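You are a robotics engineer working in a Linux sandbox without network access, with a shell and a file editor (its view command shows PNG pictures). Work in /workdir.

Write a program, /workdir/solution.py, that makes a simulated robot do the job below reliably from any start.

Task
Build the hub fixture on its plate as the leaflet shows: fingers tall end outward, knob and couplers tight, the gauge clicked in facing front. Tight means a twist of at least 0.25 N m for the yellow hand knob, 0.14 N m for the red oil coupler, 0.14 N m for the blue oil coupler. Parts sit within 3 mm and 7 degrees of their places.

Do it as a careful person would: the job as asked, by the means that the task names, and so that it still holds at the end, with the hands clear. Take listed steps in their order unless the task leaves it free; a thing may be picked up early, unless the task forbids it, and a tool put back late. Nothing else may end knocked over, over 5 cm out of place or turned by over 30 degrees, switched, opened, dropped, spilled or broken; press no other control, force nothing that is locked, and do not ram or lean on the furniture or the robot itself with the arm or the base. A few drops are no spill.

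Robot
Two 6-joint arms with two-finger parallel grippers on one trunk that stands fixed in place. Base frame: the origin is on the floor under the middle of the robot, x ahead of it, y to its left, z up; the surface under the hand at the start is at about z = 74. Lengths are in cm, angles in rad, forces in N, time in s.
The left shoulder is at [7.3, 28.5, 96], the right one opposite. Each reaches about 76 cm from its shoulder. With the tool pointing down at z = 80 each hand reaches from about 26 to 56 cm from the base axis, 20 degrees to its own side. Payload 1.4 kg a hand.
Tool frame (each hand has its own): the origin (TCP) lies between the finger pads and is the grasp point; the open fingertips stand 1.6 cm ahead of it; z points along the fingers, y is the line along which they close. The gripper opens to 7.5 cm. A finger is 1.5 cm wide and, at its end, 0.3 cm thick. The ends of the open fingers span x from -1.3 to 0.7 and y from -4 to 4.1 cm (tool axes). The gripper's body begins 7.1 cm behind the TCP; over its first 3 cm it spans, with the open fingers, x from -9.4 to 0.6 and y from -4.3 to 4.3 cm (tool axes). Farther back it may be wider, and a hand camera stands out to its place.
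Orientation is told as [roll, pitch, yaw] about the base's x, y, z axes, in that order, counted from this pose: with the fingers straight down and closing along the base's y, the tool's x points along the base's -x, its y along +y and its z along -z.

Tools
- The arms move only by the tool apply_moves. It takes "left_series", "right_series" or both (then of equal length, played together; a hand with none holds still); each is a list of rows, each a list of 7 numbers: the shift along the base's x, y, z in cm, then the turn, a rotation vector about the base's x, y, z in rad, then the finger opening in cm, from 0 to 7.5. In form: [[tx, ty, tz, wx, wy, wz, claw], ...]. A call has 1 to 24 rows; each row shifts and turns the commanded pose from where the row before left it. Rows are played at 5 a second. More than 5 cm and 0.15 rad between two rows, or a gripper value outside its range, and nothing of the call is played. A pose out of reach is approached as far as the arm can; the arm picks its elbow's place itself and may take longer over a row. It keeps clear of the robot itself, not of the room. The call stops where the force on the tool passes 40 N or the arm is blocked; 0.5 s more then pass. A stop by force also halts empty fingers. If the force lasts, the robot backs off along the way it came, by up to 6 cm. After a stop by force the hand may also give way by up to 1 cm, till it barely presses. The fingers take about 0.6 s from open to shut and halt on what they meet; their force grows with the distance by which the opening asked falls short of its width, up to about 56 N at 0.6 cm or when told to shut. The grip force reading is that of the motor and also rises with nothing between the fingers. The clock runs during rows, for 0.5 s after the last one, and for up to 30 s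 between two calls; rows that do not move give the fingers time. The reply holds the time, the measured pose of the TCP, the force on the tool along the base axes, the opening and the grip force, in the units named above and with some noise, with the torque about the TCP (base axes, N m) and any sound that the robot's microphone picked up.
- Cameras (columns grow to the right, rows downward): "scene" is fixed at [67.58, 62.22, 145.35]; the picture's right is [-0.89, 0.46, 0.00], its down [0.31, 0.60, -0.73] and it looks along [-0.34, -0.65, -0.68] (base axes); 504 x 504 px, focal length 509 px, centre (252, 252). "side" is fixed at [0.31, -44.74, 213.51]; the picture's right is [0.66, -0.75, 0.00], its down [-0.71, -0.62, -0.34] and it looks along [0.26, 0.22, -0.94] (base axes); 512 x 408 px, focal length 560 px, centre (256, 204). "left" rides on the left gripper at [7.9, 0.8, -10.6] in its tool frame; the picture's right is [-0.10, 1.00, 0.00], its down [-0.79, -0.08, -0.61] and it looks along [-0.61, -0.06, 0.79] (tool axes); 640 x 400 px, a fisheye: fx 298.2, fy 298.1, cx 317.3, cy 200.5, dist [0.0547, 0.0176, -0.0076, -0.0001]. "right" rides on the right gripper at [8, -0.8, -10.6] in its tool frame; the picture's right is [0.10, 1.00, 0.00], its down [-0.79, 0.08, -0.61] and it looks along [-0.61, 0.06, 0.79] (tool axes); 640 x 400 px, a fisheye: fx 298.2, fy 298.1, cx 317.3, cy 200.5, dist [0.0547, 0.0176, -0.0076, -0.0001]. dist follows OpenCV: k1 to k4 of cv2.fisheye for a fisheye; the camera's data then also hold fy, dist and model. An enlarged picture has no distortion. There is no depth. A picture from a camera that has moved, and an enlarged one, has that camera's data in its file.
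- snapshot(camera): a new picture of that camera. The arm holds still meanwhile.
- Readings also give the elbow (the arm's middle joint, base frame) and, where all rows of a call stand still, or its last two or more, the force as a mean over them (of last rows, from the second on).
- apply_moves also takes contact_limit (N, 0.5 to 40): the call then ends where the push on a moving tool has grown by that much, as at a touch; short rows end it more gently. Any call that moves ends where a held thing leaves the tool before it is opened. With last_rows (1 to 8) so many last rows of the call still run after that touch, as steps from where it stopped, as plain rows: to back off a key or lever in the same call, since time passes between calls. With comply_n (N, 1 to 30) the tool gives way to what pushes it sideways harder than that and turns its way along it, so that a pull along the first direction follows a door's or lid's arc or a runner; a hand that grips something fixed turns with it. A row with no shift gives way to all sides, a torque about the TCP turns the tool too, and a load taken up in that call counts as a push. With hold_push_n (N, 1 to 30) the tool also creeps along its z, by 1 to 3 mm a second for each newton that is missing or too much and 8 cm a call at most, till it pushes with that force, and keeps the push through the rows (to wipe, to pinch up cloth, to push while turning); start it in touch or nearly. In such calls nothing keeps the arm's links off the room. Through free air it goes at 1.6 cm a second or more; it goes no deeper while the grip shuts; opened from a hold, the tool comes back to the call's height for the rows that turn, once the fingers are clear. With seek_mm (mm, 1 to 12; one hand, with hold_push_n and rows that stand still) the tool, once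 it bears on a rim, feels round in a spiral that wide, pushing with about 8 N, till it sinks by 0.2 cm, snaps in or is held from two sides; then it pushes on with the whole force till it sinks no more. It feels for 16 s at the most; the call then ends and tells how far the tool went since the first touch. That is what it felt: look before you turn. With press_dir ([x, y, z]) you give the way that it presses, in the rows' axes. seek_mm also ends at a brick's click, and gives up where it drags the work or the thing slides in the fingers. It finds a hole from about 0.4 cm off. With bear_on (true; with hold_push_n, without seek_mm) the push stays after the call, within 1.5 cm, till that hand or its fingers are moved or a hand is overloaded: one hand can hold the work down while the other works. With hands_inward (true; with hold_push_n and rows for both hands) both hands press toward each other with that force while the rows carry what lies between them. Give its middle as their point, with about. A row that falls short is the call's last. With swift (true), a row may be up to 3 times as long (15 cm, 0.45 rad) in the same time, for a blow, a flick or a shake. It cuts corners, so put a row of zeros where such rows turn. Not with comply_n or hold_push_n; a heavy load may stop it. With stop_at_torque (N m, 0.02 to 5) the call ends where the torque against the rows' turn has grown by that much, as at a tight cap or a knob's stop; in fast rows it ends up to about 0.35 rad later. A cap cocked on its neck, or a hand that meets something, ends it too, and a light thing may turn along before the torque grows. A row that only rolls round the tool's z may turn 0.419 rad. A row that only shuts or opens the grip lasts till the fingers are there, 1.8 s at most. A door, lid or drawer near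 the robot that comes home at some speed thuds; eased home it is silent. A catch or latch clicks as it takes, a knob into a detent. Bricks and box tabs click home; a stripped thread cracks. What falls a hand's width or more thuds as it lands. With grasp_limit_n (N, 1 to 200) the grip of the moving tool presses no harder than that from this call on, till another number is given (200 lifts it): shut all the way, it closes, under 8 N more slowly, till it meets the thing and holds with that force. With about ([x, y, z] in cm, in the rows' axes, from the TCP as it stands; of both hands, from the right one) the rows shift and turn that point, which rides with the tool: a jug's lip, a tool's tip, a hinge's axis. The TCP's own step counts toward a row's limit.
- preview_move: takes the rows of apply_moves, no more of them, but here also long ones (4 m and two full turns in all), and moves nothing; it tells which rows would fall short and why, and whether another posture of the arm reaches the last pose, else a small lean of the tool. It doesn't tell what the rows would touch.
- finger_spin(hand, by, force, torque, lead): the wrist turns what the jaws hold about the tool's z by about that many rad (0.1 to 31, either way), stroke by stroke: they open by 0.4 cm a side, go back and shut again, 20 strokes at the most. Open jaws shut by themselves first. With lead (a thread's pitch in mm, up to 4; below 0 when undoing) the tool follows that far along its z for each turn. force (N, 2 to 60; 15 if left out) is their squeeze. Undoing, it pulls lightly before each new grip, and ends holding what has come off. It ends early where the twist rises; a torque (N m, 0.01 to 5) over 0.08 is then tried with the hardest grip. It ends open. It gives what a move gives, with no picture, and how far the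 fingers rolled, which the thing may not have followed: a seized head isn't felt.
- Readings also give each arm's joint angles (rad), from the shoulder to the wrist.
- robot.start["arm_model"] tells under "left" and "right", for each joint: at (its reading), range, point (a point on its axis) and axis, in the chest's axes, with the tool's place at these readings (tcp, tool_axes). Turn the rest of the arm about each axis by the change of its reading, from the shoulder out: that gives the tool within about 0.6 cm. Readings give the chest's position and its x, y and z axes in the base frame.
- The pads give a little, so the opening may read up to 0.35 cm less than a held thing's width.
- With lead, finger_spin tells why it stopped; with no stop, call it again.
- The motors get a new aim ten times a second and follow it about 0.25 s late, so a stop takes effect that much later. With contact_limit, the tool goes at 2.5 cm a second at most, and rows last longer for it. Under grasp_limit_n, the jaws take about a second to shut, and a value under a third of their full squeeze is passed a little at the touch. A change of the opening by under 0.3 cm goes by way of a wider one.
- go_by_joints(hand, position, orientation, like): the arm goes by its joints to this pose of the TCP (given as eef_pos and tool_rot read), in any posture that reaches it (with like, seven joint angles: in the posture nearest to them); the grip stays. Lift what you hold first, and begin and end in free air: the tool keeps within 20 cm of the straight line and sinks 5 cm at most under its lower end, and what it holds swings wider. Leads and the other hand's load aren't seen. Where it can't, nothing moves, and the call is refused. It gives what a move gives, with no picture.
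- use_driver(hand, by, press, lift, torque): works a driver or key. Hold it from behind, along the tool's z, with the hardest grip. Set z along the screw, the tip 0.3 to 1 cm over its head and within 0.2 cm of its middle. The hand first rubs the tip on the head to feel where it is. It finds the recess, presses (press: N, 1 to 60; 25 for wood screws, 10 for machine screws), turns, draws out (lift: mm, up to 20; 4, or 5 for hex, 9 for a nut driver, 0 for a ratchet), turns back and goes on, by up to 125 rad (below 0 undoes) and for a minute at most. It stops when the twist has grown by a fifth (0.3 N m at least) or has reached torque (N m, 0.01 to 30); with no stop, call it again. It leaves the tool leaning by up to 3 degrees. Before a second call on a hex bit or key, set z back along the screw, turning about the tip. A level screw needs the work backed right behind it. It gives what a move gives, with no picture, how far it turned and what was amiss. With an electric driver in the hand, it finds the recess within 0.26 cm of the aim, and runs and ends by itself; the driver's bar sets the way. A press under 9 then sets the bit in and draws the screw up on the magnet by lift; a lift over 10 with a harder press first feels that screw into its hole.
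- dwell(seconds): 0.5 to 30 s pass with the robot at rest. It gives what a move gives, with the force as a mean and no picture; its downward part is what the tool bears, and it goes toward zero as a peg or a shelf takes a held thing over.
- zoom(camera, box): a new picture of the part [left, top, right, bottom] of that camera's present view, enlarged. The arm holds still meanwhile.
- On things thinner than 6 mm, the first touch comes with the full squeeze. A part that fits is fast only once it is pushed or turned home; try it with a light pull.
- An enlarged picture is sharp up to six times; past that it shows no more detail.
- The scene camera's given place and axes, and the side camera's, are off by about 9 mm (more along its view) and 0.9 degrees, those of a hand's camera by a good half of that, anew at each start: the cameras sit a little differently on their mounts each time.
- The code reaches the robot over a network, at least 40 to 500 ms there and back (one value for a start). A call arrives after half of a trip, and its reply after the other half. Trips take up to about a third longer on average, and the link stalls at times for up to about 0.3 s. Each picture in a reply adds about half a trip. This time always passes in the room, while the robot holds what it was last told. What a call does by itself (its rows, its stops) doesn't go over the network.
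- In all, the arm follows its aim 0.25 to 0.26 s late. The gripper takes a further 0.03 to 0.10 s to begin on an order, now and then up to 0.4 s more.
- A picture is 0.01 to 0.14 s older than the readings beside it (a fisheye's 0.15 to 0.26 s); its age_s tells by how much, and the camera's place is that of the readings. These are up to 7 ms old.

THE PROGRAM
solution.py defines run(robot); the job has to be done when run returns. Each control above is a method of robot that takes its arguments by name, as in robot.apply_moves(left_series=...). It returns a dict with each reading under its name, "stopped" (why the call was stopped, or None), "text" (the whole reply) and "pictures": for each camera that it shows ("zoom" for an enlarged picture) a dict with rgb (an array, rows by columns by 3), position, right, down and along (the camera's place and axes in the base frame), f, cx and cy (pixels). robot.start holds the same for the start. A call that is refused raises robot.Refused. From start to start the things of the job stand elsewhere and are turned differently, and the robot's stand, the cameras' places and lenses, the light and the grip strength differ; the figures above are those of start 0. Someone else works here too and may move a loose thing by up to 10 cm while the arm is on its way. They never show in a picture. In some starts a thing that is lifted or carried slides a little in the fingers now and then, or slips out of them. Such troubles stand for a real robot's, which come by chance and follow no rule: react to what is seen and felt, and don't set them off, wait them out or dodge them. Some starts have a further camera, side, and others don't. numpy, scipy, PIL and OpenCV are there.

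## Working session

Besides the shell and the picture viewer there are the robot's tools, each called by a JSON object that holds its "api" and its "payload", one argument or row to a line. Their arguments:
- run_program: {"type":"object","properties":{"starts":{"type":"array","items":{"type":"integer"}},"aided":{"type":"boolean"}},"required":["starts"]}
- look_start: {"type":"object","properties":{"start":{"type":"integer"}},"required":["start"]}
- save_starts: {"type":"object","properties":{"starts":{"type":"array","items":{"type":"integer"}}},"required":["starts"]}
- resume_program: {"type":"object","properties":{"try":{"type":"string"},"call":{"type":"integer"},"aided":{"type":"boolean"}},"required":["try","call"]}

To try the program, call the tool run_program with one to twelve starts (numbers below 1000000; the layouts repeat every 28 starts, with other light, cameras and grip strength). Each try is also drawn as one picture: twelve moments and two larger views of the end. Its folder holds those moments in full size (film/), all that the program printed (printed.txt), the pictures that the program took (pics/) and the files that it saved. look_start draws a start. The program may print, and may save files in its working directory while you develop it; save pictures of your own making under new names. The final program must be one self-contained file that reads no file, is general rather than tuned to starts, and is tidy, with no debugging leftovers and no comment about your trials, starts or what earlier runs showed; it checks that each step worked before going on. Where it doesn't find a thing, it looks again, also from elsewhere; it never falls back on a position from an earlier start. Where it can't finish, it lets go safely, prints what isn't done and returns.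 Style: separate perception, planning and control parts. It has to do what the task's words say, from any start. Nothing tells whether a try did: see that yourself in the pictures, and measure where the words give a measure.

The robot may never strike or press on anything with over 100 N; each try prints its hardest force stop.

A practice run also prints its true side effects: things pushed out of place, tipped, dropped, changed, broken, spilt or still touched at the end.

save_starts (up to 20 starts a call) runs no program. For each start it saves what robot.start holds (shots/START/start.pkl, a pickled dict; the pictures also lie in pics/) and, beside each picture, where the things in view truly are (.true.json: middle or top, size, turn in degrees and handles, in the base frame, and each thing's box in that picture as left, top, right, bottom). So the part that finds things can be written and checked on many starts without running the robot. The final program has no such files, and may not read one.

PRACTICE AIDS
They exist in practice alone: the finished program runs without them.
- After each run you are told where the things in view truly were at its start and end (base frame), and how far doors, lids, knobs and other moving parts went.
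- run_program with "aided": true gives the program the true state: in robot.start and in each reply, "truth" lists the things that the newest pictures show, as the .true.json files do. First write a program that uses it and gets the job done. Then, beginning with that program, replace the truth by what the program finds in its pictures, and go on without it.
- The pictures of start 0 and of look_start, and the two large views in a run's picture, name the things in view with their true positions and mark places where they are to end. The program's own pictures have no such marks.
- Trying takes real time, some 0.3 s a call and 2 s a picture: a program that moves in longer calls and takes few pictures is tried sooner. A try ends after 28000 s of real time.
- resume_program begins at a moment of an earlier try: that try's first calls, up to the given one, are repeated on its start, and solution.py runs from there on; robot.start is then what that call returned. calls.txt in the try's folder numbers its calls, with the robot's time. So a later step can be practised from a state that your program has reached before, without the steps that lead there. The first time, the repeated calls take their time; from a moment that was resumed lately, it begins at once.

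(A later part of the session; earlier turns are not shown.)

```bash
cd /workdir; cat src/a_geometry.py src/b_models.py
```

```text
import collections
import contextlib
import functools
import itertools
import math

import cv2
import numpy as np
from scipy import ndimage
from scipy.spatial import ConvexHull
from scipy.spatial.transform import Rotation

# =============================================================================
# Geometry (lengths in cm, angles in rad, poses as 4 x 4 matrices)
# =============================================================================

UP = np.array([0.0, 0.0, 1.0])
DEG = math.pi / 180


def pose(position=(0, 0, 0), rotation=None):
    out = np.eye(4)
    out[:3, 3] = position
    if rotation is not None:
        out[:3, :3] = rotation
    return out


def inverse(frame):
    return pose(-frame[:3, :3].T @ frame[:3, 3], frame[:3, :3].T)


def carry(frame, points):
    return np.asarray(points, float) @ frame[:3, :3].T + frame[:3, 3]


def turn(vector):
    return cv2.Rodrigues(np.asarray(vector, float).reshape(3, 1))[0]


def turn_vector(rotation):
    return Rotation.from_matrix(rotation).as_rotvec()


def about_x(angle):
    cos, sin = math.cos(angle), math.sin(angle)
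    return np.array([(1, 0, 0), (0, cos, -sin), (0, sin, cos)])


def about_y(angle):
    cos, sin = math.cos(angle), math.sin(angle)
    return np.array([(cos, 0, sin), (0, 1, 0), (-sin, 0, cos)])


def about_z(angle):
    cos, sin = math.cos(angle), math.sin(angle)
    return np.array([(cos, -sin, 0), (sin, cos, 0), (0, 0, 1)])


def upright(x, y, z, yaw=0.0):
    return pose((x, y, z), about_z(yaw))


def yaw_of(frame):
    return math.atan2(frame[1, 0] - frame[0, 1], frame[0, 0] + frame[1, 1])


def lean_of(frame):
    return math.acos(np.clip(frame[2, 2], -1, 1))


def wrap(angle, period=2 * math.pi):
    return (angle + period / 2) % period - period / 2


def unit(vector):
    return vector / np.maximum(np.linalg.norm(vector, axis=-1, keepdims=True), 1e-12)


def twist(step):
    return pose(step[:3], turn(step[3:]))


def twist_of(frame):
    return np.r_[frame[:3, 3], turn_vector(frame[:3, :3])]


def blend(first, second, share):
    swing = turn_vector(second[:3, :3] @ first[:3, :3].T)
    return pose(first[:3, 3] + share * (second[:3, 3] - first[:3, 3]),
                turn(share * swing) @ first[:3, :3])


def turned(frame, rotation, pivot):
    return pose(pivot + rotation @ (frame[:3, 3] - pivot), rotation @ frame[:3, :3])


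def shifted(frame, offset):
    return pose(frame[:3, 3] + offset, frame[:3, :3])


def outside_box(columns, low, high):
    """How far each point, given as a column, lies outside a box."""
    return np.maximum(low[:, None] - columns, columns - high[:, None]).max(axis=0)


class Solid:
    """A convex body, given by its corners."""

    def __init__(self, corners):
        self.corners = np.asarray(corners, float)
        hull = ConvexHull(self.corners)
        planes = np.unique(hull.equations.round(5), axis=0)
        self.normals, self.offsets, self.facets = planes[:, :3], planes[:, 3], self.corners[hull.simplices]
        self.low, self.high, self.volume = self.corners.min(axis=0), self.corners.max(axis=0), hull.volume

    @property
    def centroid(self):
        inner = self.corners.mean(axis=0)
        volumes = np.abs(np.linalg.det(self.facets - inner))
        return np.average((self.facets.sum(axis=1) + inner) / 4, axis=0, weights=volumes)

    def skin(self, spacing):
        """Points all over the surface."""
        count = math.ceil(np.ptp(self.corners, axis=0).max() / spacing)
        shares = np.array([(a, b, count - a - b) for a in range(count + 1) for b in range(count + 1 - a)]) / count
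        points = np.vstack([self.corners, (shares @ self.facets).reshape(-1, 3)])
        return points[np.unique(np.round(points / (0.8 * spacing)), axis=0, return_index=True)[1]]

    def outline(self):
        """The corners and, on a large body, points between them."""
        size = (self.high - self.low).max()
        return self.corners if size < 5 else self.skin(size / 8)

    def distance(self, points):
        """A lower bound of the distance of each point, negative inside."""
        return (self.normals @ points.T + self.offsets[:, None]).max(axis=0)

    def hides(self, eye, points, margin):
        """Which points lie behind the body, grown by the margin, as seen from the eye."""
        height = (self.normals @ eye + self.offsets - margin)[:, None]
        slope = self.normals @ (points - eye).T
        if ((height > 0) & (height + slope > 0)).all(axis=1).any():
            return np.zeros(len(points), bool)
        with np.errstate(divide="ignore", invalid="ignore"):
            share = -height / slope
        enter = np.where(slope < 0, share, 0).max(axis=0)
        leave = np.where(slope >= 0, share, 1).min(axis=0)
        return np.maximum(enter, 0) < np.minimum(leave, 1)


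class Shape:
    """The visible edges of a thing and the convex bodies that it is made of."""

    def __init__(self, spacing):
        self.spacing = spacing
        self.points, self.tangents = np.zeros((0, 3)), np.zeros((0, 3))
        self.walls, self.solids = [], []

    def count(self, length):
        return max(2, round(length / self.spacing))

    def line(self, start, end):
        start, end = np.asarray(start, float), np.asarray(end, float)
        count = self.count(np.linalg.norm(end - start))
        shares = (np.arange(count)[:, None] + 1) / (count + 1)
        self.points = np.vstack([self.points, start + shares * (end - start)])
        self.tangents = np.vstack([self.tangents, np.tile(unit(end - start), (count, 1))])
        return self

    def loop(self, corners):
        for start, end in zip(corners, np.roll(corners, 1, axis=0)):
            self.line(start, end)
        return self

    def ring(self, radius, z, frame=np.eye(4)):
        angles = np.linspace(0, 2 * math.pi, max(14, self.count(6.3 * radius)), endpoint=False)
        cos, sin = np.cos(angles), np.sin(angles)
        self.points = np.vstack([self.points, carry(frame, np.c_[radius * cos, radius * sin, z + 0 * cos])])
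        self.tangents = np.vstack([self.tangents, np.c_[-sin, cos, 0 * cos] @ frame[:3, :3].T])
        return self

    def prism(self, first, second):
        first, second = np.asarray(first, float), np.asarray(second, float)
        self.loop(first).loop(second)
        for start, end in zip(first, second):
            self.line(start, end)
        self.solids.append(Solid(np.vstack([first, second])))
        return self

    def box(self, x0, x1, y0, y1, z0, z1):
        outline = [(x0, y0), (x1, y0), (x1, y1), (x0, y1)]
        return self.prism([(x, y, z0) for x, y in outline], [(x, y, z1) for x, y in outline])

    def lathe(self, *profile, frame=np.eye(4), rims=True, walls=True):
        """A convex round body about the z axis of the frame, from (radius, z) pairs going upward."""
        angles = np.linspace(0, 2 * math.pi, 24, endpoint=False)
        self.solids.append(Solid(carry(frame, [(radius * math.cos(angle), radius * math.sin(angle), z)
                                               for radius, z in profile for angle in angles])))
        for (low_radius, low), (high_radius, high) in zip(profile, profile[1:]):
            if walls and high - low > 0.3:
                count = self.count(high - low)
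                shares = (np.arange(count) + 1) / (count + 1)
                self.walls.append((frame, low_radius + shares * (high_radius - low_radius),
                                   low + shares * (high - low), (high_radius - low_radius) / (high - low)))
        for radius, z in profile if rims else ():
            self.ring(radius, z, frame)
        return self

    def add(self, shape, frame):
        """Take in another shape that stands in this frame."""
        self.points = np.vstack([self.points, carry(frame, shape.points)])
        self.tangents = np.vstack([self.tangents, shape.tangents @ frame[:3, :3].T])
        self.walls += [(frame @ wall[0], *wall[1:]) for wall in shape.walls]
        self.solids += [Solid(carry(frame, solid.corners)) for solid in shape.solids]
        return self

    def edges(self, eye):
        """Points and directions of the edges and outlines, and which of them the eye sees."""
        points, tangents = [self.points], [self.tangents]
        for frame, radii, heights, taper in self.walls:
            x, y, z = carry(inverse(frame), eye)
            touch = (radii[0] + taper * (z - heights[0])) / max(math.hypot(x, y), 1e-6)
            for sign in (1, -1):
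                angle = math.atan2(y, x) + sign * math.acos(min(1.0, max(-1.0, touch)))
                cos, sin = math.cos(angle), math.sin(angle)
                inward = 1.0 if abs(touch) < 1 else 0.5
                points.append(carry(frame, np.c_[inward * radii * cos, inward * radii * sin, heights]))
                tangents.append(np.tile(frame[:3, :3] @ unit(np.array([taper * cos, taper * sin, 1])), (len(radii), 1)))
        points, tangents = np.vstack(points), np.vstack(tangents)
        return points, tangents, ~self.hides(eye, points, -0.012)

    def hides(self, eye, points, margin):
        hidden = np.zeros(len(points), bool)
        for solid in self.solids:
            hidden |= solid.hides(eye, points, margin)
        return hidden

    def room(self, columns, wanted, enough):
        """The least distance that is left beyond what each point (a column) wants, or enough if that is less."""
        for solid in self.solids:
            near = outside_box(columns, solid.low, solid.high) < wanted + enough
            if near.any():
                enough = min(enough, (solid.distance(columns[:, near].T) - wanted[near]).min())
        return enough

    def corners(self):
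        return np.vstack([solid.corners for solid in self.solids])


# =============================================================================
# Models: the hand, the bench, the fixture and its parts
# =============================================================================

TABLE_Z, STAND_EDGE = 74.0, 16.0
OPEN = 7.5
PLATE_THICKNESS, MANIFOLD_HEIGHT, STUD_HEIGHT, RACK_HEIGHT = 2.0, 2.5, 9.4, 2.0
DISC_HEIGHT, BOSS_HEIGHT, POCKET_DEPTH, POCKET_MIDDLE = 1.6, 3.2, 1.0, 4.59
DOWEL_HOLES = [(2.105, -5.081), (-2.105, 5.081)]
PIN_HOLES = [(5.081, 2.105), (-5.081, -2.105)]
PORTS = {"red coupler": (-5.8, -14.5), "blue coupler": (0.0, -14.5), "gauge": (5.8, -14.5)}
RACK_SEATS = {"red coupler": 6.1, "blue coupler": 0.0, "gauge": -6.1}


def finger_outline(gap):
    """The edges of both of the gripper's fingers that stand out in the hand's camera."""
    shape = Shape(0.17)
    for sign in (1, -1):
        tip, knee, root, inner_tip, heel, back = (np.array([x, sign * (y + gap / 2), z]) for x, y, z in (
            (0.532, 0.268, 1.642), (0.508, 0.78, -1.127), (0.573, 2.46, -5.267),
            (0.321, 0.015, 1.806), (-1.29, -0.021, 0.844), (-4.426, 0.18, -2.721)))
        for start, end in ((tip, knee), (knee, root), (inner_tip, heel), (heel, back), (tip, inner_tip)):
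            shape.line(0.92 * start + 0.08 * end, 0.08 * start + 0.92 * end)
    return shape


@functools.lru_cache(maxsize=96)
def hand_shape(gap):
    """Fingers, gripper body and wrist in the tool frame."""
    shape = Shape(1.0)
    sections = [(1.8, 0.1, 0.5, 0.27), (0.84, -1.3, 0.55, 0.43), (-1.13, -3.05, 0.55, 0.8),
                (-2.72, -4.45, 0.57, 1.45), (-4.9, -7.4, 0.6, 2.35), (-5.6, -9.4, 0.6, 2.5), (-7.1, -9.4, 0.6, 2.5)]
    for sign in (1, -1):
        loops = [[(back, sign * gap / 2, z), (front, sign * gap / 2, z), (front, sign * (gap / 2 + thick), z),
                  (back, sign * (gap / 2 + thick), z)] for z, back, front, thick in sections]
        for lower, upper in zip(loops, loops[1:]):
            shape.prism(lower, upper)
    shape.box(-9.4, 0.6, -4.3, 4.3, -8.7, -6.9).box(-9.0, -4.4, -3.5, 3.5, -11.3, -8.7)
    return shape.lathe((3.0, -19.0), (3.0, -8.7), frame=pose((-4.4, 0, 0)))


@functools.lru_cache(maxsize=64)
def hand_skin(gap):
    """Points on the hand and its camera, and the room that each of them should keep."""
    side = [(8.75, -9.8), (10.3, -11.8), (8.45, -13.2), (6.95, -11.2)]
    camera = Shape(1.0).prism(*([(x, y, z) for x, z in side] for y in (-2.1, 2.1))).box(-1.5, 7.5, -1.3, 1.3, -12.4, -11.2)
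    points = np.vstack([solid.skin(0.35 if solid.corners[:, 2].min() > -3 else 0.8)
                        for solid in hand_shape(gap).solids + camera.solids])
    if gap <= 1.5:
        points = np.vstack([points, points[np.abs(points[:, 1] - gap / 2) < 0.01] * (1, 0, 1)])
    return points, np.interp(np.linalg.norm(points, axis=1), (2.5, 7, 14), (0.1, 0.3, 0.7))


def plate_shape():
    """The origin is the foot of the stud, x points away from the robot."""
    shape = Shape(0.4).box(-8.5, 8.5, -17, 9, -PLATE_THICKNESS, 0).box(-8, 8, -16.5, -12.5, 0, MANIFOLD_HEIGHT)
    shape.lathe((0.493, 0), (0.493, STUD_HEIGHT), rims=False).ring(0.395, STUD_HEIGHT)
    for x, y in DOWEL_HOLES:
        shape.ring(0.64, 0, upright(x, y, 0))
    for x, y in itertools.product((-7.3, 7.3), (-10, 7.8)):
        shape.ring(0.215, 0.125, upright(x, y, 0))
    for name, (x, y) in PORTS.items():
        for radius in (0.51,) if name == "gauge" else (0.52, 1.5, 1.82):
            shape.ring(radius, MANIFOLD_HEIGHT, upright(x, y, 0))
    return shape


def rack_shape(half_width, half_length, height, screws, holes=()):
    shape = Shape(0.4).box(-half_width, half_width, -half_length, half_length, 0, height)
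    for sign in (1, -1):
        shape.ring(0.215, height + 0.12, upright(0, sign * screws, 0))
        for y in holes:
            shape.ring(0.54, height, upright(0, sign * y, 0))
    return shape


def bar_shape(section, half_length):
    """A long bar along y, in pieces that stay convex in a fisheye's picture."""
    shape, cuts = Shape(5.0), np.linspace(-half_length, half_length, math.ceil(half_length / 7) + 1)
    for ends in zip(cuts, cuts[1:]):
        shape.prism(*([(x, y, z) for x, z in section] for y in ends))
    return shape


def stand_shape():
    """The robot's own beam with the two shoulders on it, in the base frame."""
    shape = bar_shape([(-20, 80.5), (STAND_EDGE, 80.5), (STAND_EDGE, 86), (-20, 86)], 42.5)
    for y in (-30, 30):
        shape.lathe((5.8, 86), (5.8, 104), frame=pose((6, y, 0)))
    return shape


def leaflet_shape(half_width):
    """The origin is the middle of its front edge."""
    return bar_shape([(0, 0), (13.5, 26.5), (19, 0)], half_width)


def body_shape():
    shape = Shape(0.25).lathe((6.71, 0), (6.8, 0.09), (6.8, DISC_HEIGHT - 0.09), (6.71, DISC_HEIGHT))
    shape.lathe((2.4, DISC_HEIGHT), (2.4, BOSS_HEIGHT - 0.08), (2.32, BOSS_HEIGHT)).ring(1.54, BOSS_HEIGHT)
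    for index in range(8):
        shape.loop(carry(upright(0, 0, DISC_HEIGHT, index * 45 * DEG),
                         [(2.98, -0.625, 0), (6.2, -0.625, 0), (6.2, 0.625, 0), (2.98, 0.625, 0)]))
    for holes, radius in ((DOWEL_HOLES, 0.63), (PIN_HOLES, 0.54)):
        for x, y in holes:
            shape.ring(radius, DISC_HEIGHT, upright(x, y, 0))
    return shape


def finger_shape():
    """The tall end lies toward +x."""
    side = [(-1.55, 0), (1.55, 0), (1.55, 3.4), (0.48, 3.4), (-1.55, 1.52)]
    return Shape(0.14).prism(*([(x, y, z) for x, z in side] for y in (-0.59, 0.59)))


def knob_shape():
    corners = [(radius * math.cos(angle), radius * math.sin(angle)) for lobe in range(8)
               for radius, angle in ((2.075, (45 * lobe - 7.5) * DEG), (2.075, (45 * lobe + 7.5) * DEG),
                                     (1.975, (45 * lobe + 22.5) * DEG))]
    shape = Shape(0.15).lathe((0.9, 0), (0.9, 0.4), rims=False).lathe((1.99, 0.4), (1.99, 1.8), rims=False)
    return shape.ring(0.54, 1.8).loop([(x, y, 0.4) for x, y in corners]).loop([(x, y, 1.8) for x, y in corners])


def coupler_shape():
    """The origin lies under the hexagon; the threaded stem hangs below it."""
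    shape = Shape(0.13).lathe((1.19, 0.85), (1.19, 2.68), (1.09, 2.78)).lathe((0.58, 2.78), (0.58, 3.6))
    return shape.lathe((1.25, 0), (1.25, 0.85), rims=False, walls=False).lathe((0.48, -0.9), (0.48, 0))


def gauge_shape():
    """The origin lies under the brass neck, the dial faces -x."""
    case = pose((0, 0, 4.1), about_y(math.pi / 2))
    shape = Shape(0.18).lathe((2.38, -1.05), (2.48, -0.95), (2.48, 0.9), (2.38, 1.0), frame=case)
    shape.ring(2.19, -1.05, case).ring(0.21, -1.08, case)
    return shape.lathe((0.85, 0), (0.85, 1.8), rims=False).ring(0.85, 0).lathe((0.48, -1.2), (0.48, 0))


ROUND, FULL = 0.0, 2 * math.pi
CLOSINGS = np.array([(0.0, 1.0, 0.0), (1.0, 0.0, 0.0)])


class Kind:
    """A sort of part: its shape, the turn about z after which it is the same again, and how it is held.

    The pads close along its y or, across that, along its x, and find it so wide. Each purchase tells at which x
    they take it when it stands, down to which z they reach, and what that costs.
    """

    def __init__(self, name, shape, colour, period, widths, purchases, force, weight=0.3, flips=False, mirrors=False):
        self.name, self.shape, self.colour, self.period = name, shape, colour, period
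        self.widths, self.purchases, self.force, self.flips, self.mirrors = widths, purchases, force, flips, mirrors
        self.weight, corners = weight, shape.corners
        self.radius, self.height = np.linalg.norm(corners[:, :2], axis=1).max(), corners[:, 2].max()
        self.middle = np.array([0, 0, self.height / 2])
        self.skin = np.vstack([solid.skin(0.8) for solid in shape.solids])
        self.balance = np.average([solid.centroid for solid in shape.solids], axis=0,
                                  weights=[solid.volume for solid in shape.solids])

    def coloured(self, frame):
        """The corners of what shows the part's own colour; polished sides mirror the table instead."""
        corners = carry(frame, self.shape.solids[0].corners if self.name in RACK_SEATS else self.shape.corners)
        return corners[corners[:, 2] > corners[:, 2].mean()] if self.mirrors else corners

    def tipped(self, across, degrees):
        """The pose on the ground, with the middle over the origin, when it is tipped about a line of closing."""
        tip = turn(degrees * DEG * CLOSINGS[across])
        return pose((*-(tip @ self.middle)[:2], -(self.shape.corners @ tip[2]).min()), tip)

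    def basins(self):
        """Each way to rest: the line and the degrees of its tip, and how far it may be off and still sink back."""
        basins = []
        for across in (0, 1) if self.period == FULL else (0,):
            heights = [carry(self.tipped(across, degrees), self.balance)[2] for degrees in range(360)]
            for degrees in range(-140 if self.period == FULL else 0, 91 if self.flips or self.period == FULL else 181):
                back, forth = (next(step for step in range(360) if heights[(degrees + sign * (step + 1)) % 360]
                                    <= heights[(degrees + sign * step) % 360]) for sign in (-1, 1))
                if back and forth and (back + forth > 20 or not degrees):
                    basins.append((across, degrees, -back, forth))
        return basins

    def rests(self, standing):
        """Poses in which it can stand as it is to be fitted, or else rest otherwise, with its middle over the origin."""
        for across, degrees, _, _ in self.basins:
            if standing == (degrees == 0) and (degrees or not across):
                period = self.period if degrees % 180 == 0 else math.pi if self.flips else FULL
                for yaw in np.arange(0, max(period, 0.01), min(20 * DEG, 0.8 / self.radius)):
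                    yield upright(0, 0, 0, yaw) @ self.tipped(across, degrees)

    def attitudes(self):
        """Poses that come near each way in which it can be turned in the air, with its middle at the origin."""
        step = (22.5 if self.period > 1 else 15) * DEG
        for tip in np.arange(0, (0.51 if self.flips else 1.01) * math.pi, step):
            yaws = np.linspace(0, FULL, max(1, round(FULL * math.sin(tip) / step)), endpoint=False)
            for yaw, spin in itertools.product(yaws, np.arange(0, max(self.period, 0.01), step)):
                yield pose(rotation=about_z(yaw) @ about_y(tip) @ about_z(spin)) @ pose(-self.middle)

    def settled(self, frame, level):
        """The rest on this level that is nearest to a pose."""
        rest = max((self.tipped(*basin[:2]) for basin in self.basins), key=lambda rest: rest[2, :3] @ frame[2, :3])
        return upright(*carry(frame, self.middle)[:2], level, yaw_of(frame @ inverse(rest))) @ rest

    @functools.lru_cache(maxsize=None)
    def face(self, across):
        """The points of its middle plane at which it has its full width between the pads."""
        steps = np.arange(-3, 7, 0.125)
        points = np.array([side * CLOSINGS[1 - across] + z * UP for side in steps for z in steps])
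        half = (np.ptp(self.shape.corners @ CLOSINGS[across]) / 2 - 0.075) * CLOSINGS[across]
        inside = [np.min([solid.distance(points + sign * half) for solid in self.shape.solids], axis=0) < 0
                  for sign in (1, -1)]
        return points[inside[0] & inside[1]]


DOWEL = Kind("dowel", Shape(0.1).lathe((0.48, 0), (0.6, 0.12), (0.6, 2.68), (0.48, 2.8)),
             "steel", ROUND, (1.2, 1.2), [(0, 1.62, 0), (0, 2.1, 1.2)], 30, flips=True, mirrors=True)
BODY = Kind("body", body_shape(), "steel", math.pi, (4.8, 4.8), [(0, 1.85, 0)], 200, 6.0)
FINGER = Kind("finger", finger_shape(), "mauve", FULL, (1.18, 3.1), [(0.4, 1.35, 0), (0.9, 2.0, 0.35), (1.0, 2.4, 0.7)], 200, 0.7)
PIN = Kind("pin", Shape(0.12).lathe((0.4, 0), (0.48, 0.08), (0.48, 0.87))
           .lathe((0.6, 0.87), (0.695, 0.97), (0.695, 3.58), (0.575, 3.7)),
           "yellow", ROUND, (1.39, 1.39), [(0, 1.9, 0), (0, 2.6, 0.6)], 30)
SPRING = Kind("spring", Shape(0.1).lathe((0.85, 0), (0.85, 2.2)).ring(0.555, 2.2),
              "red", ROUND, (1.7, 1.7), [(0, 0.65, 0), (0.35, 0.65, 0.8), (-0.35, 0.65, 0.8), (0, 1.15, 1.3)], 30, flips=True)
COLLET = Kind("collet", Shape(0.16).lathe((1.49, 0), (1.49, 0.88)).lathe((2.3, 0.88), (2.3, 3.4)).ring(1.025, 3.4),
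              "steel", ROUND, (4.6, 4.6), [(0, 1.7, 0)], 30, 1.5, mirrors=True)
CONE = Kind("cone", Shape(0.15).lathe((0.9, 0), (1.9, 1.15), (1.9, 2.05), (1.4, 2.4)).ring(0.59, 2.4),
            "black", ROUND, (3.8, 3.8), [(0, 1.15, 0)], 25, 0.8, mirrors=True)
KNOB = Kind("knob", knob_shape(), "yellow", 45 * DEG, (4.13, 4.13), [(0, 0.35, 0)], 200)
RED_COUPLER = Kind("red coupler", coupler_shape(), "red", ROUND, (2.5, 2.5), [(0, 0.9, 0)], 200, 0.7)
BLUE_COUPLER = Kind("blue coupler", coupler_shape(), "blue", ROUND, (2.5, 2.5), [(0, 0.9, 0)], 200, 0.7)
GAUGE = Kind("gauge", gauge_shape(), "steel", FULL, (4.96, 2.05), [(0, 3.1, 0)], 200, 1.5)

PLATE = plate_shape()
RACK = rack_shape(1.6, 9.35, RACK_HEIGHT, 8.2)
SPARE_RACK = rack_shape(1.8, 9.55, 1.5, 8.75, (2.25, 6.75))
LEAFLET = leaflet_shape(20.7)
STAND = stand_shape()
BENCH_PLAN = {"rack": (RACK, -14.85, -25.55), "spare rack": (SPARE_RACK, -15.55, 0.75),
              "leaflet": (leaflet_shape(38), 15, 0)}
TABLE_SPAN = np.array([(-23.4, -68.0), (45.5, 60.5)])


DOWEL_DEPTH, PIN_DEPTH, RECESS_FLOOR = 1.4, 0.9, 2.4
SEATS = {
    DOWEL: [pose((x, y, -DOWEL_DEPTH)) for x, y in DOWEL_HOLES],
    BODY: [pose()],
    FINGER: [upright(0, 0, DISC_HEIGHT - POCKET_DEPTH, index * 45 * DEG) @ pose((POCKET_MIDDLE, 0, 0))
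             for index in (0, 1, 7, 2, 6, 3, 5, 4)],
    PIN: [pose((x, y, DISC_HEIGHT - PIN_DEPTH)) for x, y in PIN_HOLES],
    SPRING: [pose((0, 0, RECESS_FLOOR))],
    COLLET: [pose((0, 0, RECESS_FLOOR))],
    CONE: [pose((0, 0, 4.7))],
    KNOB: [pose((0, 0, 7.1))],
    **{kind: [pose((*PORTS[kind.name], MANIFOLD_HEIGHT))] for kind in (RED_COUPLER, BLUE_COUPLER, GAUGE)}}
RIMS = {DOWEL: [DOWEL_DEPTH], BODY: [STUD_HEIGHT, 2.8 - DOWEL_DEPTH], FINGER: [POCKET_DEPTH], PIN: [PIN_DEPTH],
        SPRING: [STUD_HEIGHT - RECESS_FLOOR], COLLET: [STUD_HEIGHT - RECESS_FLOOR, SPRING.height, BOSS_HEIGHT - RECESS_FLOOR],
        CONE: [STUD_HEIGHT - 4.7], KNOB: [STUD_HEIGHT - 7.1], RED_COUPLER: [0.9], BLUE_COUPLER: [0.9], GAUGE: [1.2]}
TIGHT, PITCH = {KNOB: 0.25, RED_COUPLER: 0.14, BLUE_COUPLER: 0.14}, 0.15
FASTENED = [*TIGHT, GAUGE]
COUNTS = {kind: len(seats) for kind, seats in SEATS.items()}
```

```bash
cd /workdir; cat src/k_job.py src/l_handling.py
```

```text
# =============================================================================
# The job
# =============================================================================

BENCH_SPOTS = [(-2, 20), (12, 8), (10, 33), (-4, 40), (-18, 30), (-16, 8),
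               (-16, -14), (-3, -25), (12, -17), (12, -38), (-3, -44), (-18, -38)]


class Workshop:
    """Both arms and the scene: moving about, looking and calibrating."""

    def __init__(self, robot):
        self.arms = [Arm(robot, "right"), Arm(robot, "left")]
        self.scene, self.sightings, self.views, self.busy = Scene(), [], [], None
        self.working, self.inspected = False, []

    def travel(self, arm, goal, load=None, skip=()):
        """Take an arm through free air, with the other one out of the way."""
        if self.busy not in (None, arm):
            self.park(self.busy)
        self.busy = arm
        for _ in range(3):
            gap = max(arm.gap, arm.opening)
            arm.follow(plan_route(self.scene, arm.linkage, arm.joints, goal, gap, load, skip))
            if np.abs(arm.joints - goal).max() < 0.06:
                return
        raise Trouble(f"the {arm.side} arm does not get where it should")

    def park(self, arm):
        self.busy = None
        self.travel(arm, PARKED)
        self.busy = None

    def visit(self, arm, joints):
        """Take an arm to a viewpoint, if there is one; gives whether it has got there."""
        if joints is None:
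            return False
        try:
            self.travel(arm, joints)
        except Trouble as trouble:
            print(trouble)
            log("!!", trouble)  #D
            return False
        return True

    def note_plate(self, view, fit):
        if fit.support > 0.55 and fit.count > 200:
            self.sightings.append(Sighting(view.linkage, view.joints, inverse(view.frame) @ fit.frame, fit.information))
            plate = self.scene.plate if "plate" in self.scene.fixed else upright(
                *fit.frame[:2, 3], TABLE_Z + PLATE_THICKNESS, yaw_of(fit.frame))
            self.scene.set_plate(calibrate([arm.linkage for arm in self.arms], self.sightings, plate, 2))
            return True
        return False

    def sight_plate(self, arm):
        view = arm.look()
        self.views.append(view)
        fit = Fit(None)
        if "plate" in self.scene.fixed:
            fit = fit_shape(view, PLATE, self.scene.plate, [1] * 3 + [0.03] * 3, (16, 8, 4, 3))
        if fit.support < 0.7:
            fit = max(fit, find_plate(view), key=lambda fit: fit.support * fit.count)
        view.forget()
        note(view, "plate", [(PLATE, fit.frame)], fit.support, fit.count)  #D
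        return self.note_plate(view, fit)

    def first_sight(self, arm):
        """Look round from high above the table until the plate shows, and measure the camera's mount."""
        linkage, seen = arm.linkage, False
        for attempt, (y, x) in enumerate(itertools.product((-8, -22, 2, -34), (40, 33))):
            if "plate" in self.scene.fixed:
                joints = plan_view(self.scene, linkage, carry(self.scene.plate, (0, -4, 0.5)), 36, 60 * DEG,
                                   0.2 * attempt * (-1) ** attempt)
            else:
                joints = linkage.joints(tool_pose((x, y, 99), 0.3 * linkage.mirror, 0.25))
            if self.visit(arm, joints):
                if not linkage.mount_information.any():
                    measure_mount(arm.look(carry(arm.tool, (0, 0, -0.5)), 14), arm.tool)
                seen = self.sight_plate(arm) or seen
                if seen and linkage.mount_information.any():
                    return
        raise Trouble(f"the {arm.side} camera does not find the plate")

    def set_up(self, arm):
        """Calibrate an arm by views of the plate from all round."""
        self.first_sight(arm)
        for distance, elevation, swing in ((32, 65, 0), (27, 75, 50), (30, 80, 105), (26, 50, 30), (25, 80, 0),
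                                           (26, 50, -30), (27, 75, -50), (30, 80, -105)):
            if self.visit(arm, plan_view(self.scene, arm.linkage, carry(self.scene.plate, (0, -4, 0.5)),
                                         distance, elevation * DEG, swing * DEG)):
                self.sight_plate(arm)

    def missing(self):
        return [kind for kind, count in COUNTS.items() if sum(part.kind is kind for part in self.scene.parts) < count]

    def scan(self, arm, reach=40):
        """Zoom in on whatever this camera shows that is not known yet, and take in the parts among it."""
        scene, view, doubtful = self.scene, arm.look(), []
        for pixel, kinds in strange_patches(view, scene, self.missing(), reach):
            kinds = [kind for kind in kinds if kind in self.missing()]
            point = view.on_level(pixel, scene.level_at(view, pixel) + 1.5)
            if not kinds or self.dismissed(point):
                continue
            close = arm.look(point, max(9, 3.6 * max(kind.radius for kind in kinds)))
            match = identify(close, scene, close.project(point), kinds)
            note(close, "scan", [(match.kind.shape, match.seen)] if match.kind else [], match.kind and match.kind.name, match.score)  #D
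            if match.score > SURE and stands(match.frame) and not self.working:
                scene.admit(match)
            elif match.score > (0.35 if self.working else SURE - 0.06):
                doubtful.append(match)
        self.inspect(arm, doubtful)

    def comb(self, swing):
        """Go over the plate piece by piece for parts that are too much like it in colour to stand out."""
        scene, target = self.scene, carry(self.scene.plate, (0, -4, 0.5))
        kinds, matches = [kind for kind in self.missing() if kind.colour in ("steel", "black")], []
        if kinds and self.visit(self.busy, plan_view(scene, self.busy.linkage, target, 28, 80 * DEG, swing, skip=scene.parts)):
            for x, y in itertools.product(np.linspace(-6.3, 6.3, 4), np.linspace(-14.5, 6.5, 6)):
                point = carry(scene.plate, (x, y, 1.5))
                close = self.busy.look(point, 8 + 2 * max(kind.radius for kind in kinds))
                matches.append(identify(close, scene, close.project(point), kinds, radius=3.0))
                match = matches[-1]; note(close, "comb", [(match.kind.shape, match.seen)] if match.kind else [], match.kind and match.kind.name, match.score)  #D
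            self.inspect(self.busy, [match for match in sorted(matches, key=by_score)[-4:] if match.score > 0.3])

    def dismissed(self, point):
        return sum(np.linalg.norm((point - spot)[:2]) < 2.5 for spot in self.inspected) > 1

    def inspect(self, arm, matches):
        """Take in those of the seeming parts that a look from several sides bears out."""
        for match in sorted(matches, key=by_score, reverse=True):
            point = carry(match.frame, match.kind.middle)
            if (match.kind in self.missing() and not self.dismissed(point)
                    and all(np.linalg.norm(part.middle - point) > 1.2 for part in self.scene.parts)):
                self.inspected.append(point)
                match = self.examine(arm, match.kind, match.frame)
                if credible(match):
                    self.scene.admit(match, perched=True)

    def examine(self, arm, kind, guess, skip=()):
        """How a part that may have tumbled rests near a guessed pose, as seen from above and from two sides."""
        scene, point, views = self.scene, carry(guess, kind.middle), []
        for swing, elevation in ((0, 80), (50, 55), (-50, 55)):
            if self.visit(arm, plan_view(scene, arm.linkage, point + 0.7 * UP, 21, elevation * DEG, swing * DEG,
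                                         skip=[scene.fixed["plate"], *skip])):
                views.append(arm.look(point, max(12, 3.6 * kind.radius)))
        match = match_tumbled(views, scene, kind, guess, skip) if views else NO_MATCH
        for view in views: note(view, "examine", [(kind.shape, match.seen), (kind.shape, None), (None, guess)][:2], kind.name, match.score, match.support)  #D
        log("examine", kind.name, len(views), match.score, match.support, match.kind and (carry(match.seen, kind.middle), match.seen[2, :3], "settled", match.frame is not match.seen), "guess", point, guess[2, :3])  #D
        return match

    def go_above(self, arm, point, skip=()):
        """Take the arm's camera close above a point, if it can get there."""
        self.visit(arm, plan_view(self.scene, arm.linkage, point, 22, 75 * DEG, 0.0, skip=[self.scene.fixed["plate"], *skip]))

    def sweep(self, spots, swing=0.0, elevation=85 * DEG):
        """Look down at spots of the bench, given in the plate's axes, while parts are missing."""
        for x, y in spots:
            target = carry(self.scene.plate, (x, y, 0.5))
            for arm in sorted(self.arms, key=lambda arm: np.linalg.norm(target - arm.linkage.shoulder)
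                              - 8 * (arm is self.busy)) if self.missing() else ():
                heading = math.atan2(*(target - arm.linkage.shoulder)[1::-1])
                if self.visit(arm, plan_view(self.scene, arm.linkage, target, 30, elevation, swing - heading,
                                             skip=self.scene.things([self.scene.fixed["stand"]]))):
                    self.scan(arm)
                    break

    def survey(self):
        right, left = self.arms
        scene = self.scene
        self.park(left)
        self.set_up(right)
        self.set_up(left)
        for view in self.views:
            view.locate()
        leaflet = find_leaflet(self.views, scene)
        if leaflet is not None:
            scene.fixed["leaflet"] = Thing(LEAFLET, leaflet)
        self.views = []
        for kind in (RED_COUPLER, BLUE_COUPLER, GAUGE):
            scene.parts.append(Thing(kind.shape, scene.rack_seat(kind.name), kind))
        self.search()
        self.working = True

    def search(self, near=None):
        """Look for the parts that are missing: first round a point, then all over the bench, from side after side."""
        self.inspected = []
        if near is not None:
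            x, y = carry(inverse(self.scene.plate), near)[:2]
            self.sweep([(x, y), (x - 7, y + 9), (x + 7, y + 9), (x + 7, y - 9), (x - 7, y - 9)])
        for swing, elevation in ((0, 85), (50, 70), (-50, 70)):
            self.sweep(BENCH_SPOTS, swing * DEG, elevation * DEG)
            if self.working:
                self.comb(swing * DEG)
        log("missing", [kind.name for kind in self.missing()])  #D


class Load:
    """A part in a hand.

    Known in the tool frame are its pose as last seen (held) and as it was taken, and the ray on which it was found.
    Known in the room are where it came from, and its place in the fixture as planned (goal) and as last seen (seat).
    """

    def __init__(self, part, hold, held, ray):
        self.part, self.kind, self.arm, self.planned = part, part.kind, hold.arm, hold.grip
        self.width, self.held, self.taken, self.ray = part.kind.widths[hold.grip.across], held, held, ray
        self.source, self.goal, self.seat = hold.frame, None, None

    @property
    def grip(self):
        return self.planned._replace(tool=inverse(self.held))

    @property
    def frame(self):
        return self.arm.tool @ self.held

    def tool_for(self, frame, height=0.0):
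        return shifted(frame, height * UP) @ inverse(self.held)

    @property
    def offset(self):
        return (self.frame - self.seat)[:3, 3]

    @property
    def height(self):
        return self.offset[2]

    @property
    def gripped(self):
        return -0.45 < self.arm.gap - self.width < 0.2


class Handler(Workshop):
    """Taking parts up and putting them down."""

    def __init__(self, robot):
        super().__init__(robot)
        self.load, self.last_seen = None, None

    def forget(self, part):
        self.last_seen = part.middle
        self.scene.parts.remove(part)

    def adopt(self, part, match):
        """Take over how a loose part has been found to rest; one that is gone is forgotten."""
        if not credible(match):
            self.forget(part)
            raise Trouble(f"the {part.kind.name} is not where it was")
        part.move(match.frame)
        part.confirmed = True

    def reconsider(self, arm, part):
        self.adopt(part, self.examine(arm, part.kind, part.frame, [part]))

    def confirm(self, arm, part):
        """Settle from close above where a loose part is, and from the sides too if it does not rest as it did."""
        self.go_above(arm, part.middle, [part])
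        view = arm.look(part.middle, max(12, 3.6 * part.kind.radius))
        match = match_anew(view, self.scene, part, rematch(view, self.scene, part))
        note(view, "confirm", [(part.kind.shape, match.seen)], match.score, match.support)  #D
        log("confirm", part.kind.name, match.score, match.kind and twist_of(inverse(part.frame) @ match.frame))  #D
        if match.score > 0.2 and not (credible(match) and rests_alike(match, part)):
            match = self.examine(arm, part.kind, match.frame if credible(match) else part.frame, [part])
        self.adopt(part, match)

    def refind(self, arm, part):
        """Look closely at a loose part and take over where it and its neighbours are now; gives its pose as seen."""
        scene, kind = self.scene, part.kind
        view = arm.look(part.middle, max(13, 2.8 * kind.radius))
        match = rematch(view, scene, part)
        match = match if part.confirmed else match_anew(view, scene, part, match)
        note(view, "refind", [(kind.shape, match.seen)], match.score, match.support)  #D
        if not (credible(match) and rests_alike(match, part)):
            hidden = shown_share(view, kind, part.frame, scene.screens(view, part.middle, [part])) < 0.6
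            return part.frame if part.confirmed and (hidden or match.score > 0.3) else None
        log("refind", kind.name, match.score, (match.seen - part.frame)[:3, 3], yaw_of(inverse(part.frame) @ match.frame))  #D
        part.move(match.frame)
        for other in scene.parts:
            if (other is not part and not other.fitted and view.inside(view.project(other.middle), 20)
                    and np.linalg.norm(other.middle - part.middle) < 4 + kind.radius):
                beside = rematch(view, scene, other)
                log("  neighbour", other.kind.name, beside.score, beside.kind and (beside.frame - other.frame)[:3, 3])  #D
                other.move(beside.frame if beside.score > SURE + 0.1 else other.frame)
        return match.seen

    def take(self, hold):
        """Pick a part up. Gives False, with the hand still empty, if the part's place calls for a new plan."""
        arm, site, tool = hold.arm, hold.site, hold.frame @ hold.grip.tool
        part, kind, squared, way = site.part, site.kind, inverse(site.frame) @ hold.frame, site.way(tool)
        arm.opening = hold.opening
        self.travel(arm, arm.linkage.joints(shifted(tool, site.rise * way)))
        seen = self.refind(arm, part)
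        tool = part.frame @ squared @ hold.grip.tool
        shift, swing = np.linalg.norm(twist_of(inverse(site.frame) @ part.frame).reshape(2, 3), axis=1)
        if seen is None or shift > 1.3 and not part.confirmed:
            part.blocked += [tool] if part.confirmed else []
            self.confirm(arm, part)
            return False
        part.confirmed = False
        if (shift > 1.3 or swing > 0.15 or arm.linkage.margin(arm.linkage.joints(tool)) < 0.02
                or site.room(arm.linkage, tool, hold.opening) < -site.leeway - 0.05):
            return False
        tool = seen @ squared @ hold.grip.tool
        ray = unit(carry(seen, kind.middle) - arm.linkage.camera(arm.joints)[:3, 3])
        self.reach_round(arm, part, tool, way)
        arm.grip(0, kind.force)
        log("gripped", kind.name, arm.gap, arm.reply[arm.side + "_finger_force"])  #D
        held = inverse(arm.tool) @ seen @ squared
        held[1, 3] = inverse(hold.grip.tool)[1, 3]
        load = Load(part, hold, held, ray @ arm.tool[:3, :3])
        if not load.gripped:
            arm.grip(hold.opening, kind.force)
            part.blocked.append(tool)
            raise Trouble(f"the {kind.name} is not between the pads")
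        self.load, arm.point, arm.lift = load, carry(held, kind.middle), kind.weight
        arm.glide(shifted(arm.tool, 1.5 * way), shifted(arm.tool, site.rise * way), step=1.5)
        self.sight_load()
        return True

    @staticmethod
    def reach_round(arm, part, tool, way):
        """Lower the open fingers round a part."""
        clear = max(1.0, part.high[2] + 0.5 - carry(tool, PAD)[:, 2].min())
        arm.glide(shifted(tool, clear * way))
        arm.descend(tool, clear, step=0.6, way=way)
        for tries_left in (3, 2, 1, 0):
            miss = carry(arm.tool, TIP) - carry(tool, TIP)
            log("  at grasp", miss, turn_vector(arm.tool[:3, :3] @ tool[:3, :3].T) / DEG)  #D
            if not (tries_left and 0.2 < np.abs(miss).max() < 1.0):
                break
            arm.follow([arm.linkage.joints(tool)])
        if np.linalg.norm(miss[:2]) > 0.38 or not -0.35 < miss[2] < 0.45:
            part.blocked.append(tool)
            raise Trouble(f"the fingers do not get round the {part.kind.name}")

    def sight_load(self, view=None):
        """See how the load sits in the hand."""
        load = self.load
        view = view or load.arm.look(carry(load.frame, load.kind.middle), max(8, 2.8 * load.kind.radius))
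        tool = view.linkage.tool(view.joints)
        fit = fit_held(view, load.kind, load.taken, load.ray, self.scene.screens(view, carry(tool, TIP), [load.part]))
        unscreened = len(seen_edges(view, load.kind.shape, inverse(view.frame) @ fit.frame)[0])
        note(view, "held", [(load.kind.shape, fit.frame)], fit.support, fit.count)  #D
        log("held", fit.support, fit.count, unscreened, (fit.frame - tool @ load.taken)[:3, 3], turn_vector((inverse(tool) @ fit.frame)[:3, :3] @ load.taken[:3, :3].T) / DEG, load.arm.gap)  #D
        in_sight = fit.count >= max(25, 0.55 * unscreened)
        if in_sight and fit.support > 0.45:
            load.held = inverse(tool) @ fit.frame
            if np.linalg.norm((load.held - load.taken)[:3, 3]) > 0.15:
                load.taken = load.held
        load.part.move(tool @ load.held)
        if not load.gripped or in_sight and fit.support < 0.3:
            raise Trouble(f"the {load.kind.name} is not in the hand as it should be")

    def bring(self, frame, height):
        """Carry the load to this height above a pose."""
        load, linkage = self.load, self.load.arm.linkage
        if (min(linkage.margin(linkage.joints(load.tool_for(frame, rise))) for rise in (0, height)) < 0
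                or posture_room(self.scene, linkage, linkage.joints(load.tool_for(frame)), load.width,
                                skip=[load.part], enough=0) < -0.3):
            raise Trouble(f"the {load.kind.name} cannot be put there as it is held")
        self.travel(load.arm, linkage.joints(load.tool_for(frame, height + 1.2)),
                    carry(load.held, load.kind.skin), [load.part])
        load.arm.descend(load.tool_for(frame, height), 1.2)
        load.part.move(load.frame)

    def release(self, opening, rise):
        """Stop pushing, let go and rise clear."""
        load, arm = self.load, self.load.arm
        arm.lift = 0.0
        arm.follow([arm.joints], free=False)
        load.part.move(load.frame)
        arm.grip(opening, load.kind.force)
        self.load = None
        arm.rise(rise)

    def set_down(self, hold):
        """Let the load settle on the table from this pose."""
        load, frame = self.load, hold.frame
        self.bring(frame, 1.5)
        self.sight_load()
        load.arm.descend(load.tool_for(frame), 1.5, -0.5, free=False)
        log("set down", (load.frame - frame)[:3, 3], load.arm.reply[load.arm.side + "_ft_force"])  #D
        self.release(hold.opening, HOVER)
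        load.part.move(load.kind.settled(load.part.frame, TABLE_Z))
        load.part.landings.append(load.part.middle)
        if load.part.failed or not (stands(load.source) and lean_of(frame) < 3 * DEG):
            self.reconsider(load.arm, load.part)

    def put_aside(self):
        """Put the load on a free spot of the table, as upright as can be."""
        load, best = self.load, None
        for site in landings(self.scene, load.part, load.arm, load.grip.across):
            best = site.hold(load.arm, load.grip, best.cost if best else np.inf) or best
        if not best:
            raise Trouble(f"there is no place to put the {load.kind.name} down")
        self.set_down(best)

    def abandon(self):
        """Give up a load that is gone or hangs in an unknown way: let go of what is left low over the table."""
        load, arm = self.load, self.load.arm
        self.load, arm.lift = None, 0.0
        load.part.move(load.frame)
        self.forget(load.part)
        if arm.gap > 0.4:
            for spot in handy_spots(self.scene, load.part, [arm], arm.tool[:3, 3], 1):
                heading = math.atan2(*(spot - arm.linkage.shoulder)[1::-1])
                low = pad_on(spot + 0.6 * load.kind.height * UP, heading, 15 * DEG)
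                self.last_seen = spot
                self.travel(arm, arm.linkage.joints(shifted(low, HOVER * UP)))
                arm.glide(low, step=1.0, free=False)
        arm.grip(min(OPEN, load.width + 1.0))

    def recover(self):
        """After trouble: get the hand clear, put down what it still holds, and look for what has gone astray."""
        load = self.load
        if load:
            try:
                load.arm.lift = load.kind.weight
                load.arm.grip(0, load.kind.force)
                if load.gripped:
                    load.arm.rise(self.clearance(load))
                    self.sight_load()
                    self.put_aside()
            except Trouble as trouble:
                log("!! while putting aside:", trouble)  #D
            if self.load:
                self.abandon()
        if self.busy:
            self.busy.rise(max(2.0, TABLE_Z + 14 - self.busy.tool[2, 3]))
        near, self.last_seen = self.last_seen, None
        if near is not None:
            self.search(near)

    def clearance(self, load):
        """How far the load must rise to come free of the fixture."""
        return max(2.5, self.scene.spitted(load.frame))
```

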